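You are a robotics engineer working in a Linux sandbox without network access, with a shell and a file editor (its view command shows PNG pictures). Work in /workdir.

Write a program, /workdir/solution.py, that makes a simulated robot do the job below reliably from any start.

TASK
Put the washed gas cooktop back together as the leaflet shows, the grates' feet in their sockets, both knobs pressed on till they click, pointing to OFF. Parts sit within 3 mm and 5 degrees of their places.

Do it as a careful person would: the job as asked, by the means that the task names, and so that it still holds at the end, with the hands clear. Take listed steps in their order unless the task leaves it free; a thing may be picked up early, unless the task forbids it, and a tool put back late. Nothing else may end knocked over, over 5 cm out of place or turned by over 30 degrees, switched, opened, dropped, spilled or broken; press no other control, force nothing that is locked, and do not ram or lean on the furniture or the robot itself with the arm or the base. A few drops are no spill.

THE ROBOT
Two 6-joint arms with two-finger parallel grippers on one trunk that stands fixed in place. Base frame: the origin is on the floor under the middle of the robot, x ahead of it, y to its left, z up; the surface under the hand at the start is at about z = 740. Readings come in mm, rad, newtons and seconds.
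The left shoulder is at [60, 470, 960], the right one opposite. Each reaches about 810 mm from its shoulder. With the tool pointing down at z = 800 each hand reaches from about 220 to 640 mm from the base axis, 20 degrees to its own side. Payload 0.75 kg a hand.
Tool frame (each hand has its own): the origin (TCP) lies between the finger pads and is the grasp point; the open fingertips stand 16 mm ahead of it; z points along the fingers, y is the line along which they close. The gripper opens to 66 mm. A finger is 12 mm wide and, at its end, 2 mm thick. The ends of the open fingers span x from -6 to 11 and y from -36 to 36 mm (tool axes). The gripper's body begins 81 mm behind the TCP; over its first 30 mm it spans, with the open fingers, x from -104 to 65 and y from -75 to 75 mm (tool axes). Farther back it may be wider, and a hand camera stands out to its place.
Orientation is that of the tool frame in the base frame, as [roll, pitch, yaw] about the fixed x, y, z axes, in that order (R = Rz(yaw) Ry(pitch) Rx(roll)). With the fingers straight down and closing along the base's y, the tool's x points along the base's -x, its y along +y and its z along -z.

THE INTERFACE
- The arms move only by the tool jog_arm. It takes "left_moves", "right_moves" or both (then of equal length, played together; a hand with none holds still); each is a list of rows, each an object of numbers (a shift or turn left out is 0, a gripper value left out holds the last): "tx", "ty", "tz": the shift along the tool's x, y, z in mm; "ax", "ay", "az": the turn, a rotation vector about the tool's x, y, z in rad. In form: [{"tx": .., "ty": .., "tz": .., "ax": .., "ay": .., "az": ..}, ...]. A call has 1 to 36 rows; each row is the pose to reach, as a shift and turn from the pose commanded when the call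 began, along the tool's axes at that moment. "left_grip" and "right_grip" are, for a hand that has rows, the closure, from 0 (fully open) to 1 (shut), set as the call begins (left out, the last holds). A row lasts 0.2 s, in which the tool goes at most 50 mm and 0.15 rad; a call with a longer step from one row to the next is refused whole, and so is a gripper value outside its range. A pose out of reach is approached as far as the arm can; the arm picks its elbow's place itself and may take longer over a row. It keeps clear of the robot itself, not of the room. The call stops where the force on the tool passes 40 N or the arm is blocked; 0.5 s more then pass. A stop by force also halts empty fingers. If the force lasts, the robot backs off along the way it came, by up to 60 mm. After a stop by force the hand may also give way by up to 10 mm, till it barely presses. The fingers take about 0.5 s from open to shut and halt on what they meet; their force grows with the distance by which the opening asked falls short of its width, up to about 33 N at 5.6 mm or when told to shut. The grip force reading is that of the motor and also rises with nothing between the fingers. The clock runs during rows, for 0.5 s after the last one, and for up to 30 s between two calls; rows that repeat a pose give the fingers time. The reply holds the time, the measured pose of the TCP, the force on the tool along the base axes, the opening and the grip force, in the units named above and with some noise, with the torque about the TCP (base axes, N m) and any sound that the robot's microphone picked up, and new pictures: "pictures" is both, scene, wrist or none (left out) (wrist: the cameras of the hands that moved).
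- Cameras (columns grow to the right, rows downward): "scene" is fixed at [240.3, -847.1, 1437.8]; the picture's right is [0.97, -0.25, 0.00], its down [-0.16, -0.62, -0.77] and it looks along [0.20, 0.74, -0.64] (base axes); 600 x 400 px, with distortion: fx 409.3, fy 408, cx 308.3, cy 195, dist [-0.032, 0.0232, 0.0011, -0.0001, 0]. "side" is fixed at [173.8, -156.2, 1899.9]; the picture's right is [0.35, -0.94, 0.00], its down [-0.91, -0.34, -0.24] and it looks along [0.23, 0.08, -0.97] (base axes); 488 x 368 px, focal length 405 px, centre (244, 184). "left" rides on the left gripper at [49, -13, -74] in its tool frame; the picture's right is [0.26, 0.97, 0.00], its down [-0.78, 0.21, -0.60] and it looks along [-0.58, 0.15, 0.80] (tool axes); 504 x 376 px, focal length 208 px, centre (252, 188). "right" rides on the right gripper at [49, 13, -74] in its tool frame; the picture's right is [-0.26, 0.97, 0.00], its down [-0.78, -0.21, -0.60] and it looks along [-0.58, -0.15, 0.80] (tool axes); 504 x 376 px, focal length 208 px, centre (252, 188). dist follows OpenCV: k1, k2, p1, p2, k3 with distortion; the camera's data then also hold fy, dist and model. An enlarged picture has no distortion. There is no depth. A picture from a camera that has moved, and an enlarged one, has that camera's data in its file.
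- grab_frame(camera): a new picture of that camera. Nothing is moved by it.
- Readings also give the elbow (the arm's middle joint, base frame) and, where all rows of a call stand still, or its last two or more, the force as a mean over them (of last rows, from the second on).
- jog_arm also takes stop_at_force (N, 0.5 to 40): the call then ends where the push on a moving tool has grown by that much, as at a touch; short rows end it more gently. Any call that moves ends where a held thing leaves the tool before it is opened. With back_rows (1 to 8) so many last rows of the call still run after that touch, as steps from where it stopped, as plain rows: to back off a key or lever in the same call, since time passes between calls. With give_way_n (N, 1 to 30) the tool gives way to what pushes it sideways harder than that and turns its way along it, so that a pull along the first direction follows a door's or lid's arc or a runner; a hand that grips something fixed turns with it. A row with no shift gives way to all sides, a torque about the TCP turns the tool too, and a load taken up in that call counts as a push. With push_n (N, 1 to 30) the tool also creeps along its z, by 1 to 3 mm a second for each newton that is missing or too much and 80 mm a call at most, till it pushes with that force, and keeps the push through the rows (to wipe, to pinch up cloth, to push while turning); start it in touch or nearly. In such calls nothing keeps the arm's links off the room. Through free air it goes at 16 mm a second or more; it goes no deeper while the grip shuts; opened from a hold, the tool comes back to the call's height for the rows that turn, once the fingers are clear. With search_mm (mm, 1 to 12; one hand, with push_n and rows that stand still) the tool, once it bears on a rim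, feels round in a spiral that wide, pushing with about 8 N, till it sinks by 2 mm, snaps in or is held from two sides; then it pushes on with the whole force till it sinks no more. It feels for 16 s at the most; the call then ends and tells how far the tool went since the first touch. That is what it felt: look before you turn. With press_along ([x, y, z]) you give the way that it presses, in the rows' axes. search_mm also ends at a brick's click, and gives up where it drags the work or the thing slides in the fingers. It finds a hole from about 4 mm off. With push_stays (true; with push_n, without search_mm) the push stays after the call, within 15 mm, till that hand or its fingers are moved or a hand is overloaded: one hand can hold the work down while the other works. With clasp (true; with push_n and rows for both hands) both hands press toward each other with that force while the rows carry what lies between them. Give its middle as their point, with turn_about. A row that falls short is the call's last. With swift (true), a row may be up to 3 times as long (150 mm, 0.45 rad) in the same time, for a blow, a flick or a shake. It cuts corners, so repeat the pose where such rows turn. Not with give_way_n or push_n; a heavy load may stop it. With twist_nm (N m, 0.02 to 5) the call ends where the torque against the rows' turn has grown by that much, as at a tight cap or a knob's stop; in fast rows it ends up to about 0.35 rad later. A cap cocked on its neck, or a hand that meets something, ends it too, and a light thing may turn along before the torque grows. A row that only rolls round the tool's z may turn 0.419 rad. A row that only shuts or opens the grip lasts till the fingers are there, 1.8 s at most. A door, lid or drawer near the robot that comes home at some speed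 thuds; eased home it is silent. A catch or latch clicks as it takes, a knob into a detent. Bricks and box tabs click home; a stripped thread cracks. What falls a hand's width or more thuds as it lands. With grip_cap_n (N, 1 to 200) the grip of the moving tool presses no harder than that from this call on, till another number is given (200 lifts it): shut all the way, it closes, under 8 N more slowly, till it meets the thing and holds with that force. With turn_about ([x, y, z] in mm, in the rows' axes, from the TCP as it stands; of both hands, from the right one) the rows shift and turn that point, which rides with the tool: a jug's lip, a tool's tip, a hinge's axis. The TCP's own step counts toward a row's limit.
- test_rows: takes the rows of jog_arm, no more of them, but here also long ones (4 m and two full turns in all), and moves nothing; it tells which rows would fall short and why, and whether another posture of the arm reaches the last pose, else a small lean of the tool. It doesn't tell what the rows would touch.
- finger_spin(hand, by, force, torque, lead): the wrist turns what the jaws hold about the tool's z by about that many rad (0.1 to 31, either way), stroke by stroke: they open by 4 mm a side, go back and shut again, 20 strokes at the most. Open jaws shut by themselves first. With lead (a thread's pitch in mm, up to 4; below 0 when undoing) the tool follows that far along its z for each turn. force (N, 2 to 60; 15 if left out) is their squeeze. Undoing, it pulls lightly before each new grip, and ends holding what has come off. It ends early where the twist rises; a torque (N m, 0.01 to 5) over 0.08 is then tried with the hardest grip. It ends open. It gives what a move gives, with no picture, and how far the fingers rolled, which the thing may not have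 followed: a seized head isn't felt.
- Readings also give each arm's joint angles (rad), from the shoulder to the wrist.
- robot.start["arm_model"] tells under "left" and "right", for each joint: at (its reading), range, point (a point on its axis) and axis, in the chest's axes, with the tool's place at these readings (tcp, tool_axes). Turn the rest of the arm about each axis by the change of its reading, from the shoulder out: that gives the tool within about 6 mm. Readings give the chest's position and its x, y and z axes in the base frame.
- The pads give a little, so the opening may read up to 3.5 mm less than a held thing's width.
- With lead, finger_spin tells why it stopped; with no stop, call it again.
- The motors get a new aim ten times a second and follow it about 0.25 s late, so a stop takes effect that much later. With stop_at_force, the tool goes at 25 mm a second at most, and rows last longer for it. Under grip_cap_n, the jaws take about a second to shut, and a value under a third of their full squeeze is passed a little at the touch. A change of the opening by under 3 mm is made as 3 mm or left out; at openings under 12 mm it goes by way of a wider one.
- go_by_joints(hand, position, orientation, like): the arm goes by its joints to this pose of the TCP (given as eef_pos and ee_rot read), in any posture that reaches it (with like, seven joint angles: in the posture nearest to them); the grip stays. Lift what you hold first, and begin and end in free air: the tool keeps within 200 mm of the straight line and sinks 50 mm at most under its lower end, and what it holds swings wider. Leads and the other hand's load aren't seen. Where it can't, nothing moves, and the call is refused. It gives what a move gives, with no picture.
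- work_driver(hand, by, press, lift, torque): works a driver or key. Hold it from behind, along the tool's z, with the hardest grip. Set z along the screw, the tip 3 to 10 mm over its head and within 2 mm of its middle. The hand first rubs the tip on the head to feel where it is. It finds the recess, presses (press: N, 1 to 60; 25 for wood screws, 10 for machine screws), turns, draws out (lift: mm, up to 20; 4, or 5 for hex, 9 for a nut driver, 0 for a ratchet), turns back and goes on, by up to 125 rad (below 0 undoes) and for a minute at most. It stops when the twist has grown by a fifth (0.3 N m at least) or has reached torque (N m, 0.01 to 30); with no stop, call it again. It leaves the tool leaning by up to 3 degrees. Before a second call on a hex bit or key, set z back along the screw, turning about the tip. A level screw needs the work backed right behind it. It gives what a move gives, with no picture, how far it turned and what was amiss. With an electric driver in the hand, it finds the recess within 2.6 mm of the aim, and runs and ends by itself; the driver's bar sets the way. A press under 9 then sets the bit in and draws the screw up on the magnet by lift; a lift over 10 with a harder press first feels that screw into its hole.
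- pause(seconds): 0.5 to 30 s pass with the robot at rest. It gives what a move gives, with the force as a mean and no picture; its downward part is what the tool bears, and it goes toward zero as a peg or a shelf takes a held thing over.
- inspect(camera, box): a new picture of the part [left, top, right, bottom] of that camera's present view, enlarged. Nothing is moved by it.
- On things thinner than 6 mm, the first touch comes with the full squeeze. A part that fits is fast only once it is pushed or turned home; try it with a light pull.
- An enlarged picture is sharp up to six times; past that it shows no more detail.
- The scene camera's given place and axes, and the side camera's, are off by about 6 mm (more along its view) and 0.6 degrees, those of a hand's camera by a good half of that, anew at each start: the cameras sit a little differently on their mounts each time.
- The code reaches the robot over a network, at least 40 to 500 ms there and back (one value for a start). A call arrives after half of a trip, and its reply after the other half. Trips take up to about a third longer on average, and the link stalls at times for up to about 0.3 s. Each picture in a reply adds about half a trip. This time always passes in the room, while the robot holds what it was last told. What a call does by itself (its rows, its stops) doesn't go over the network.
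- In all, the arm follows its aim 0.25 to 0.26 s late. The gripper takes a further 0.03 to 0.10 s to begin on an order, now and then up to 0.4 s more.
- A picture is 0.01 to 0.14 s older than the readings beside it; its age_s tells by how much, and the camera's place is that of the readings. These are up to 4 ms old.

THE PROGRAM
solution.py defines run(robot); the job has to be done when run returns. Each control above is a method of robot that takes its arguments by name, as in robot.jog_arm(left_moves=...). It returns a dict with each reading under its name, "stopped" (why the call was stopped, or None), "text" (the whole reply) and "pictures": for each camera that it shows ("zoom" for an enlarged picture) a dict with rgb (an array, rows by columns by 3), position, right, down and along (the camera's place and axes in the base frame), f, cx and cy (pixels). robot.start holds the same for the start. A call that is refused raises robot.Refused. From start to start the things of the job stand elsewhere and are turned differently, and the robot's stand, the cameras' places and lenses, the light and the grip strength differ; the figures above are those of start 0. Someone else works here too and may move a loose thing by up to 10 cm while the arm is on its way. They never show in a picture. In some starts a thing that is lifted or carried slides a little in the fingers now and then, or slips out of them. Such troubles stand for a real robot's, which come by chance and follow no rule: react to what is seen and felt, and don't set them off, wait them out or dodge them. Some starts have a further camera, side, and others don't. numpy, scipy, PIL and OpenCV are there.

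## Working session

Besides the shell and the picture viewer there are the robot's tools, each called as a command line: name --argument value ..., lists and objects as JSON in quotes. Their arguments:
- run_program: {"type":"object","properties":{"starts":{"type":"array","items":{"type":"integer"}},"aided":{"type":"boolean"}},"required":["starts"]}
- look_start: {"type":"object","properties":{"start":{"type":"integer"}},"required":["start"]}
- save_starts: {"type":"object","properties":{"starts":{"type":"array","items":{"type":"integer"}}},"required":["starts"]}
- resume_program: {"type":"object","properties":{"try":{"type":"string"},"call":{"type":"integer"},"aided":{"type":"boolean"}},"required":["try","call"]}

Start 0 reads:
time: 0.0
left_eef_pos: [336.8, 109.1, 1015.5]
left_ee_rot: [3.129, -0.009, -3.141]
left_wrist_force: [0.9, -0.6, -0.4]
left_torque: [-0.03, 0.04, 0.0]
left_opening: 65.9
left_grasp_force: 0.0
left_joint angles: [0.916, 0.346, 0.0, 1.248, 0.0, 1.562, 0.915]
left_elbow: [156.2, 345.1, 1222.1]
right_eef_pos: [341.8, -241.9, 1053.4]
right_ee_rot: [-3.135, -0.007, 3.142]
right_wrist_force: [0.3, 0.1, -0.3]
right_torque: [0.04, 0.0, 0.04]
right_opening: 65.9
right_grasp_force: 0.0
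right_joint angles: [0.681, 0.016, 0.0, 1.574, 0.0, 1.562, 0.681]
right_elbow: [109.9, -429.0, 1259.1]
chest position: [0.1, -0.0, 960.2]
chest axes: [[1.0, 0.0004, 0.0], [-0.0004, 1.0, 0.0], [0.0, 0.0, 1.0]]
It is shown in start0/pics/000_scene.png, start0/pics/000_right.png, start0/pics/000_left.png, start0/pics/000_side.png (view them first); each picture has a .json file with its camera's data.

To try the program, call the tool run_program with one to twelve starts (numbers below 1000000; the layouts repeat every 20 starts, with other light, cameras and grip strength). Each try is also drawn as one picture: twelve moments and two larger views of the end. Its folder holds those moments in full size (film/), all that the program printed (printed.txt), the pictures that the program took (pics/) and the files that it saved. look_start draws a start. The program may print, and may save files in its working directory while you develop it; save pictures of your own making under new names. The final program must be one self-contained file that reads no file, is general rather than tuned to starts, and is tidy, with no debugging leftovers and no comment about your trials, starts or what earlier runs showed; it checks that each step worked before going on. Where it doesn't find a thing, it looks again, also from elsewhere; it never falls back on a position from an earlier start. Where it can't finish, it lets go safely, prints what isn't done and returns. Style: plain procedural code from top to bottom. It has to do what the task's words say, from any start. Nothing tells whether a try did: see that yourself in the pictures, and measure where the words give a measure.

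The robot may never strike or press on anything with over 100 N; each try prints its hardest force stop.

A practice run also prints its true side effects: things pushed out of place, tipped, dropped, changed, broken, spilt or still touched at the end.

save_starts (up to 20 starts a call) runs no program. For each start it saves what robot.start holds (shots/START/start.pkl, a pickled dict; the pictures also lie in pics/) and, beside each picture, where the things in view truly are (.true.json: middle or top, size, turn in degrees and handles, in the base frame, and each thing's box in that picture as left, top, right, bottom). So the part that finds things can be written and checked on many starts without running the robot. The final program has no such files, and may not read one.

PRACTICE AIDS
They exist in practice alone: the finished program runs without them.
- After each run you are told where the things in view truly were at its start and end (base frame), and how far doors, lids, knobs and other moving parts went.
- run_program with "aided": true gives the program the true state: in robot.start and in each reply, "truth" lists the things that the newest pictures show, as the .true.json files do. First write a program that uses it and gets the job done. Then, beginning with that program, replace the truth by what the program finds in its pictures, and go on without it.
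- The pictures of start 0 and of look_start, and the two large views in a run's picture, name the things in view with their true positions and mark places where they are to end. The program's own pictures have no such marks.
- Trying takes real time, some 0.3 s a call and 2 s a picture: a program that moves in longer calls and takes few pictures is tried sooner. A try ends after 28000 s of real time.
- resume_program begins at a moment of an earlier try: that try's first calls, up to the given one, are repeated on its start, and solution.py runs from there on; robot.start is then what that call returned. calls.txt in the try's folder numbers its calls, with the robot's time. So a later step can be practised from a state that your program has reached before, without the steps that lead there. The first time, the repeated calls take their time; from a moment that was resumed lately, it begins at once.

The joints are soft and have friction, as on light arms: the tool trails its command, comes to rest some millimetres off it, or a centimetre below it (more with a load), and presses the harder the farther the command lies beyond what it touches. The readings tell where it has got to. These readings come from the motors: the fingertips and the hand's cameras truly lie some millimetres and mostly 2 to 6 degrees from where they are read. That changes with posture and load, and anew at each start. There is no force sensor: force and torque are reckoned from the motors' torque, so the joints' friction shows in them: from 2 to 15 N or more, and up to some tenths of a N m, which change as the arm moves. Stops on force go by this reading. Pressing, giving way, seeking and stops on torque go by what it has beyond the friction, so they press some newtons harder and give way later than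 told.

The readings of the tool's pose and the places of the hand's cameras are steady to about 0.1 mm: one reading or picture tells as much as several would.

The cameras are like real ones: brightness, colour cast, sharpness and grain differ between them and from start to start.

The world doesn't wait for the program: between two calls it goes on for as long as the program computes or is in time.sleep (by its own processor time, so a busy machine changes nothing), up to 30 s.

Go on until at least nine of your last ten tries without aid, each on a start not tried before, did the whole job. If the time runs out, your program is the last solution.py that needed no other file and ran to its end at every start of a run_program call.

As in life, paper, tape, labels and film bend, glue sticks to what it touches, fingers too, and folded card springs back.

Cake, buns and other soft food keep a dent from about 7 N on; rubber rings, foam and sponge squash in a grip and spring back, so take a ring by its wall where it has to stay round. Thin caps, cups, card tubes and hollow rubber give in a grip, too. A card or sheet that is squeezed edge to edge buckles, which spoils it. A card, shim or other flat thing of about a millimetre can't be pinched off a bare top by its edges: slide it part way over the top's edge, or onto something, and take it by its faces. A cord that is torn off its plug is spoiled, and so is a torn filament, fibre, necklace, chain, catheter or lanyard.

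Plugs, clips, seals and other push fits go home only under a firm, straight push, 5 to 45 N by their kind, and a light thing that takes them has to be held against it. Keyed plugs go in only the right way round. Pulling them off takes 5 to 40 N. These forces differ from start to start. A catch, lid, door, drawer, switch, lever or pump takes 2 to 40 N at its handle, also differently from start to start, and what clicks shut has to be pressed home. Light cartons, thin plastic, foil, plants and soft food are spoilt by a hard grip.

```bash
cd /workdir; ls -laR . | head -50; for f in start0/pics/*.json; do echo $f; cat $f; echo; done
```

```text
.:
total 16
drwxr-xr-x  4 agent agent 4096 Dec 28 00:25 .
drwxr-xr-x 22 root  root  4096 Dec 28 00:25 ..
drwxr-xr-x  2 agent agent 4096 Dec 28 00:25 pics
drwxr-xr-x  3 agent agent 4096 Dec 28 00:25 start0

./pics:
total 8
drwxr-xr-x 2 agent agent 4096 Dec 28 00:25 .
drwxr-xr-x 4 agent agent 4096 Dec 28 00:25 ..

./start0:
total 12
drwxr-xr-x 3 agent agent 4096 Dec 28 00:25 .
drwxr-xr-x 4 agent agent 4096 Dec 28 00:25 ..
drwxr-xr-x 2 agent agent 4096 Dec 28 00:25 pics

./start0/pics:
total 1160
drwxr-xr-x 2 agent agent   4096 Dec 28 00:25 .
drwxr-xr-x 3 agent agent   4096 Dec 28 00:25 ..
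-rw-r--r-- 1 agent agent    194 Jan  1  1970 000_left.json
-rw-r--r-- 1 agent agent 272820 Jan  1  1970 000_left.png
-rw-r--r-- 1 agent agent    198 Jan  1  1970 000_right.json
-rw-r--r-- 1 agent agent 293484 Jan  1  1970 000_right.png
-rw-r--r-- 1 agent agent    274 Jan  1  1970 000_scene.json
-rw-r--r-- 1 agent agent 316519 Jan  1  1970 000_scene.png
-rw-r--r-- 1 agent agent    196 Jan  1  1970 000_side.json
-rw-r--r-- 1 agent agent 272928 Jan  1  1970 000_side.png
start0/pics/000_left.json
{"position": [289.4, 95.0, 1089.1], "right": [-0.2557, 0.9667, 0.0132], "down": [0.781, 0.1985, 0.5921], "along": [0.5698, 0.1617, -0.8057], "f": 208.5, "cx": 252.0, "cy": 188.0, "age_s": 0.043}
start0/pics/000_right.json
{"position": [294.0, -228.1, 1127.7], "right": [0.2564, 0.9665, -0.0092], "down": [0.7804, -0.2014, 0.592], "along": [0.5703, -0.1589, -0.8059], "f": 208.5, "cx": 252.0, "cy": 188.0, "age_s": 0.051}
start0/pics/000_scene.json
{"position": [240.3, -847.1, 1437.8], "right": [0.967, -0.2548, 0.0], "down": [-0.1637, -0.6215, -0.7661], "along": [0.1952, 0.7409, -0.6427], "f": 409.3, "cx": 308.3, "cy": 195.0, "fy": 408.0, "dist": [-0.032, 0.0232, 0.0011, -0.0001, 0], "model": "radial", "age_s": 0.095}
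start0/pics/000_side.json
{"position": [173.8, -156.2, 1899.9], "right": [0.3466, -0.938, 0.0], "down": [-0.9099, -0.3363, -0.2427], "along": [0.2277, 0.0841, -0.9701], "f": 405.1, "cx": 244.0, "cy": 184.0, "age_s": 0.072}
```

View /workdir/start0/pics/000_scene.png

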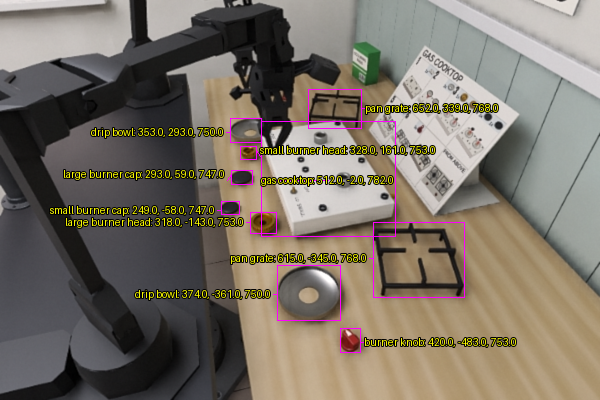

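View /workdir/start0/pics/000_right.png

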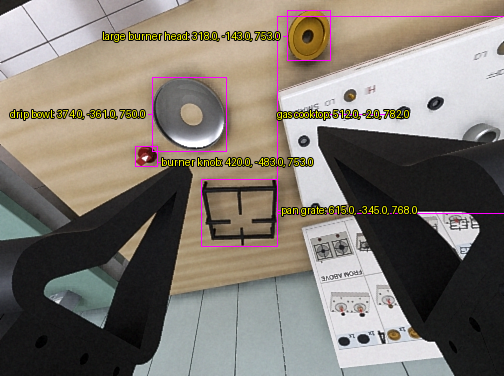

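View /workdir/start0/pics/000_left.png

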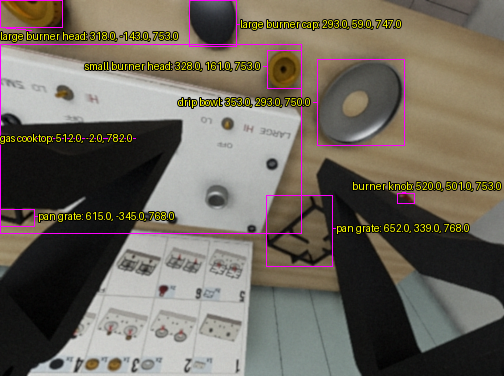

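View /workdir/start0/pics/000_side.png

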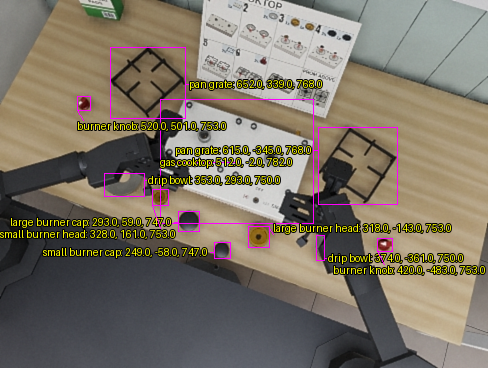

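save_starts --starts '[0,1,2,3,4,5,6,7,8,9,10,11,12,13,14,15,16,17,18,19]'

```text
shots/0: start.pkl, pics/000_scene.true.json, pics/000_right.true.json, pics/000_left.true.json, pics/000_side.true.json
shots/1: start.pkl, pics/000_scene.true.json, pics/000_right.true.json, pics/000_left.true.json, pics/000_side.true.json
shots/2: start.pkl, pics/000_scene.true.json, pics/000_right.true.json, pics/000_left.true.json, pics/000_side.true.json
shots/3: start.pkl, pics/000_scene.true.json, pics/000_right.true.json, pics/000_left.true.json, pics/000_side.true.json
shots/4: start.pkl, pics/000_scene.true.json, pics/000_right.true.json, pics/000_left.true.json, pics/000_side.true.json
shots/5: start.pkl, pics/000_scene.true.json, pics/000_right.true.json, pics/000_left.true.json, pics/000_side.true.json
shots/6: start.pkl, pics/000_scene.true.json, pics/000_right.true.json, pics/000_left.true.json, pics/000_side.true.json
shots/7: start.pkl, pics/000_scene.true.json, pics/000_right.true.json, pics/000_left.true.json, pics/000_side.true.json
shots/8: start.pkl, pics/000_scene.true.json, pics/000_right.true.json, pics/000_left.true.json, pics/000_side.true.json
shots/9: start.pkl, pics/000_scene.true.json, pics/000_right.true.json, pics/000_left.true.json, pics/000_side.true.json
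shots/10: start.pkl, pics/000_scene.true.json, pics/000_right.true.json, pics/000_left.true.json, pics/000_side.true.json
shots/11: start.pkl, pics/000_scene.true.json, pics/000_right.true.json, pics/000_left.true.json, pics/000_side.true.json
shots/12: start.pkl, pics/000_scene.true.json, pics/000_right.true.json, pics/000_left.true.json, pics/000_side.true.json
shots/13: start.pkl, pics/000_scene.true.json, pics/000_right.true.json, pics/000_left.true.json, pics/000_side.true.json
shots/14: start.pkl, pics/000_scene.true.json, pics/000_right.true.json, pics/000_left.true.json, pics/000_side.true.json
shots/15: start.pkl, pics/000_scene.true.json, pics/000_right.true.json, pics/000_left.true.json, pics/000_side.true.json
shots/16: start.pkl, pics/000_scene.true.json, pics/000_right.true.json, pics/000_left.true.json, pics/000_side.true.json
shots/17: start.pkl, pics/000_scene.true.json, pics/000_right.true.json, pics/000_left.true.json, pics/000_side.true.json
shots/18: start.pkl, pics/000_scene.true.json, pics/000_right.true.json, pics/000_left.true.json, pics/000_side.true.json
shots/19: start.pkl, pics/000_scene.true.json, pics/000_right.true.json, pics/000_left.true.json, pics/000_side.true.json
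```

```bash
cd /workdir; nproc; free -g; python3 -c "import sys,numpy,scipy,cv2,PIL;print(sys.version,numpy.__version__,scipy.__version__,cv2.__version__,PIL.__version__)"; pip list 2>/dev/null | head -50
```

```text
2
               total        used        free      shared  buff/cache   available
Mem:               3           0           3           0           0           3
Swap:              0           0           0
3.13.15 (main, Aug  5 2026, 12:25:43) [GCC 15.3.0] 2.3.5 1.16.1 4.12.0 12.3.0
```

```bash
cd /workdir; ls shots/0 shots/0/pics; cat shots/0/pics/000_scene.true.json; echo; python3 -c "
import pickle
s=pickle.load(open('shots/0/start.pkl','rb'))
for k,v in s.items():
    if k=='pictures':
        for c,p in v.items(): print(c,{a:(b.shape if hasattr(b,'shape') and a=='rgb' else b) for a,b in p.items()})
    else: print(k,':',v)
"; for i in $(seq 0 19); do ls shots/$i/pics | tr '\n' ' '; echo; done
```

```text
shots/0:
pics
start.pkl

shots/0/pics:
000_left.json
000_left.png
000_left.true.json
000_right.json
000_right.png
000_right.true.json
000_scene.json
000_scene.png
000_scene.true.json
000_side.json
000_side.png
000_side.true.json
{"time_s": 0.0, "things": [{"name": "gas cooktop", "centre": [512.0, -2.0, 782.0], "size": [400.0, 274.0, 84.0], "yaw": -89.0, "tilt": 0, "foot_top_z": [740.0, 824.0], "box": [261, 121, 395, 236]}, {"name": "drip bowl", "centre": [353.0, 293.0, 750.0], "size": [126.0, 126.0, 20.0], "yaw": 105.0, "tilt": 0, "foot_top_z": [740.0, 760.0], "box": [230, 118, 261, 142]}, {"name": "large burner head", "centre": [318.0, -143.0, 753.0], "size": [58.0, 58.0, 26.0], "yaw": 168.0, "tilt": 0, "foot_top_z": [740.0, 766.0], "box": [250, 212, 276, 233]}, {"name": "large burner cap", "centre": [293.0, 59.0, 747.0], "size": [58.0, 58.0, 14.0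], "yaw": 57.0, "tilt": 0, "foot_top_z": [740.0, 753.0], "box": [231, 170, 252, 184]}, {"name": "pan grate", "centre": [652.0, 339.0, 768.0], "size": [162.0, 162.0, 56.0], "yaw": 66.0, "tilt": 0, "foot_top_z": [740.0, 796.0], "box": [308, 89, 361, 128]}, {"name": "drip bowl", "centre": [374.0, -361.0, 750.0], "size": [126.0, 126.0, 20.0], "yaw": -105.0, "tilt": 0, "foot_top_z": [740.0, 760.0], "box": [277, 265, 340, 320]}, {"name": "small burner head", "centre": [328.0, 161.0, 753.0], "size": [44.0, 44.0, 26.0], "yaw": -77.0, "tilt": 0, "foot_top_z": [740.0, 766.0], "box": [240, 146, 256, 159]}, {"name": "small burner cap", "centre": [249.0, -58.0, 747.0], "size": [44.0, 44.0, 14.0], "yaw": 134.0, "tilt": 0, "foot_top_z": [740.0, 753.0], "box": [221, 201, 239, 214]}, {"name": "pan grate", "centre": [615.0, -345.0, 768.0], "size": [162.0, 162.0, 56.0], "yaw": 165.0, "tilt": 0, "foot_top_z": [740.0, 796.0], "box": [373, 222, 464, 297]}, {"name": "burner knob", "centre": [520.0, 501.0, 753.0], "size": [36.0, 36.0, 25.0], "yaw": 80.0, "tilt": 0, "foot_top_z": [740.0, 765.0]}, {"name": "burner knob", "centre": [420.0, -483.0, 753.0], "size": [36.0, 36.0, 25.0], "yaw": 20.0, "tilt": 0, "foot_top_z": [740.0, 765.0], "box": [340, 328, 360, 352]}]}
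stopped : None
text : time: 0.0
left_eef_pos: [336.8, 109.1, 1015.5]
left_ee_rot: [3.129, -0.009, -3.141]
left_wrist_force: [0.9, -0.6, -0.4]
left_torque: [-0.03, 0.04, 0.0]
left_opening: 65.9
left_grasp_force: 0.0
left_joint angles: [0.916, 0.346, 0.0, 1.248, 0.0, 1.562, 0.915]
left_elbow: [156.2, 345.1, 1222.1]
right_eef_pos: [341.8, -241.9, 1053.4]
right_ee_rot: [-3.135, -0.007, 3.142]
right_wrist_force: [0.3, 0.1, -0.3]
right_torque: [0.04, 0.0, 0.04]
right_opening: 65.9
right_grasp_force: 0.0
right_joint angles: [0.681, 0.016, 0.0, 1.574, 0.0, 1.562, 0.681]
right_elbow: [109.9, -429.0, 1259.1]
chest position: [0.1, -0.0, 960.2]
chest axes: [[1.0, 0.0004, 0.0], [-0.0004, 1.0, 0.0], [0.0, 0.0, 1.0]]
time : 0.0
left_eef_pos : [336.8, 109.1, 1015.5]
left_ee_rot : [3.129, -0.009, -3.141]
left_wrist_force : [0.9, -0.6, -0.4]
left_torque : [-0.03, 0.04, 0.0]
left_opening : 65.9
left_grasp_force : 0.0
left_joint angles : [0.916, 0.346, 0.0, 1.248, 0.0, 1.562, 0.915]
left_elbow : [156.2, 345.1, 1222.1]
right_eef_pos : [341.8, -241.9, 1053.4]
right_ee_rot : [-3.135, -0.007, 3.142]
right_wrist_force : [0.3, 0.1, -0.3]
right_torque : [0.04, 0.0, 0.04]
right_opening : 65.9
right_grasp_force : 0.0
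right_joint angles : [0.681, 0.016, 0.0, 1.574, 0.0, 1.562, 0.681]
right_elbow : [109.9, -429.0, 1259.1]
chest position : [0.1, -0.0, 960.2]
chest axes : [[1.0, 0.0004, 0.0], [-0.0004, 1.0, 0.0], [0.0, 0.0, 1.0]]
scene {'position': array([ 240.3, -847.1, 1437.8]), 'right': array([ 0.967 , -0.2548,  0.    ]), 'down': array([-0.1637, -0.6215, -0.7661]), 'along': array([ 0.1952,  0.7409, -0.6427]), 'f': 409.3, 'cx': 308.3, 'cy': 195.0, 'fy': 408.0, 'dist': array([-0.032 ,  0.0232,  0.0011, -0.0001,  0.    ]), 'model': 'radial', 'age_s': 0.095, 'rgb': (400, 600, 3)}
right {'position': array([ 294. , -228.1, 1127.7]), 'right': array([ 0.2564,  0.9665, -0.0092]), 'down': array([ 0.7804, -0.2014,  0.592 ]), 'along': array([ 0.5703, -0.1589, -0.8059]), 'f': 208.5, 'cx': 252.0, 'cy': 188.0, 'age_s': 0.051, 'rgb': (376, 504, 3)}
left {'position': array([ 289.4,   95. , 1089.1]), 'right': array([-0.2557,  0.9667,  0.0132]), 'down': array([0.781 , 0.1985, 0.5921]), 'along': array([ 0.5698,  0.1617, -0.8057]), 'f': 208.5, 'cx': 252.0, 'cy': 188.0, 'age_s': 0.043, 'rgb': (376, 504, 3)}
side {'position': array([ 173.8, -156.2, 1899.9]), 'right': array([ 0.3466, -0.938 ,  0.    ]), 'down': array([-0.9099, -0.3363, -0.2427]), 'along': array([ 0.2277,  0.0841, -0.9701]), 'f': 405.1, 'cx': 244.0, 'cy': 184.0, 'age_s': 0.072, 'rgb': (368, 488, 3)}
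arm_model : {'left': {'at': [0.9163, 0.34627, 0.0, 1.24756, 0.00052, 1.56259, 0.91508], 'range': [[-3.05433, 3.05433], [-1.81514, 1.22173], [0.0, 0.0], [0.03491, 3.10669], [-3.05433, 3.05433], [-1.8326, 2.19911], [-3.05433, 3.05433]], 'point': [[60.0, 470.0, -48.1], [60.0, 470.0, 0.0], [60.0, 470.0, 0.0], [156.1, 344.8, 262.0], [277.8, 186.2, 257.4], [338.7, 106.9, 255.1], [337.7, 108.1, 150.4]], 'axis': [[0.0, 0.0, -1.0], [0.7933, 0.6088, 0.0], [0.0, 0.0, 0.0], [0.7933, 0.6088, 0.0], [-0.6086, 0.7931, 0.023], [0.7933, 0.6088, -0.0005], [0.0094, -0.0114, 0.9999]], 'slides': [False, False, False, False, False, False, False], 'tcp': [336.9, 109.1, 55.4], 'tool_axes': [[-1.0, 0.0002, 0.0086], [0.0003, 0.9999, 0.0114], [-0.0086, 0.0114, -0.9999]]}, 'right': {'at': [0.68085, 0.01641, 0.0, 1.57376, -0.00017, 1.56224, 0.68085], 'range': [[-3.05433, 3.05433], [-1.81514, 1.22173], [0.0, 0.0], [0.03491, 3.10669], [-3.05433, 3.05433], [-1.8326, 2.19911], [-3.05433, 3.05433]], 'point': [[60.0, -470.0, -48.0], [60.0, -470.0, 0.0], [60.0, -470.0, 0.0], [110.1, -429.4, 299.0], [265.5, -303.5, 295.1], [343.2, -240.6, 293.1], [342.3, -241.4, 188.4]], 'axis': [[0.0, 0.0, 1.0], [-0.6294, 0.777, 0.0], [0.0, 0.0, 0.0], [-0.6294, 0.777, 0.0], [0.7769, 0.6293, -0.0195], [-0.6294, 0.777, -0.0002], [-0.0084, -0.007, -0.9999]], 'slides': [False, False, False, False, False, False, False], 'tcp': [341.6, -242.0, 93.4], 'tool_axes': [[-1.0, 0.0008, 0.0076], [0.0008, 1.0, -0.007], [-0.0076, -0.007, -0.9999]]}}
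000_left.json 000_left.png 000_left.true.json 000_right.json 000_right.png 000_right.true.json 000_scene.json 000_scene.png 000_scene.true.json 000_side.json 000_side.png 000_side.true.json 
000_left.json 000_left.png 000_left.true.json 000_right.json 000_right.png 000_right.true.json 000_scene.json 000_scene.png 000_scene.true.json 000_side.json 000_side.png 000_side.true.json 
000_left.json 000_left.png 000_left.true.json 000_right.json 000_right.png 000_right.true.json 000_scene.json 000_scene.png 000_scene.true.json 000_side.json 000_side.png 000_side.true.json 
000_left.json 000_left.png 000_left.true.json 000_right.json 000_right.png 000_right.true.json 000_scene.json 000_scene.png 000_scene.true.json 000_side.json 000_side.png 000_side.true.json 
000_left.json 000_left.png 000_left.true.json 000_right.json 000_right.png 000_right.true.json 000_scene.json 000_scene.png 000_scene.true.json 000_side.json 000_side.png 000_side.true.json 
000_left.json 000_left.png 000_left.true.json 000_right.json 000_right.png 000_right.true.json 000_scene.json 000_scene.png 000_scene.true.json 000_side.json 000_side.png 000_side.true.json 
000_left.json 000_left.png 000_left.true.json 000_right.json 000_right.png 000_right.true.json 000_scene.json 000_scene.png 000_scene.true.json 000_side.json 000_side.png 000_side.true.json 
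000_left.json 000_left.png 000_left.true.json 000_right.json 000_right.png 000_right.true.json 000_scene.json 000_scene.png 000_scene.true.json 000_side.json 000_side.png 000_side.true.json 
000_left.json 000_left.png 000_left.true.json 000_right.json 000_right.png 000_right.true.json 000_scene.json 000_scene.png 000_scene.true.json 000_side.json 000_side.png 000_side.true.json 
000_left.json 000_left.png 000_left.true.json 000_right.json 000_right.png 000_right.true.json 000_scene.json 000_scene.png 000_scene.true.json 000_side.json 000_side.png 000_side.true.json 
000_left.json 000_left.png 000_left.true.json 000_right.json 000_right.png 000_right.true.json 000_scene.json 000_scene.png 000_scene.true.json 000_side.json 000_side.png 000_side.true.json 
000_left.json 000_left.png 000_left.true.json 000_right.json 000_right.png 000_right.true.json 000_scene.json 000_scene.png 000_scene.true.json 000_side.json 000_side.png 000_side.true.json 
000_left.json 000_left.png 000_left.true.json 000_right.json 000_right.png 000_right.true.json 000_scene.json 000_scene.png 000_scene.true.json 000_side.json 000_side.png 000_side.true.json 
000_left.json 000_left.png 000_left.true.json 000_right.json 000_right.png 000_right.true.json 000_scene.json 000_scene.png 000_scene.true.json 000_side.json 000_side.png 000_side.true.json 
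000_left.json 000_left.png 000_left.true.json 000_right.json 000_right.png 000_right.true.json 000_scene.json 000_scene.png 000_scene.true.json 000_side.json 000_side.png 000_side.true.json 
000_left.json 000_left.png 000_left.true.json 000_right.json 000_right.png 000_right.true.json 000_scene.json 000_scene.png 000_scene.true.json 000_side.json 000_side.png 000_side.true.json 
000_left.json 000_left.png 000_left.true.json 000_right.json 000_right.png 000_right.true.json 000_scene.json 000_scene.png 000_scene.true.json 000_side.json 000_side.png 000_side.true.json 
000_left.json 000_left.png 000_left.true.json 000_right.json 000_right.png 000_right.true.json 000_scene.json 000_scene.png 000_scene.true.json 000_side.json 000_side.png 000_side.true.json 
000_left.json 000_left.png 000_left.true.json 000_right.json 000_right.png 000_right.true.json 000_scene.json 000_scene.png 000_scene.true.json 000_side.json 000_side.png 000_side.true.json 
000_left.json 000_left.png 000_left.true.json 000_right.json 000_right.png 000_right.true.json 000_scene.json 000_scene.png 000_scene.true.json 000_side.json 000_side.png 000_side.true.json 
```

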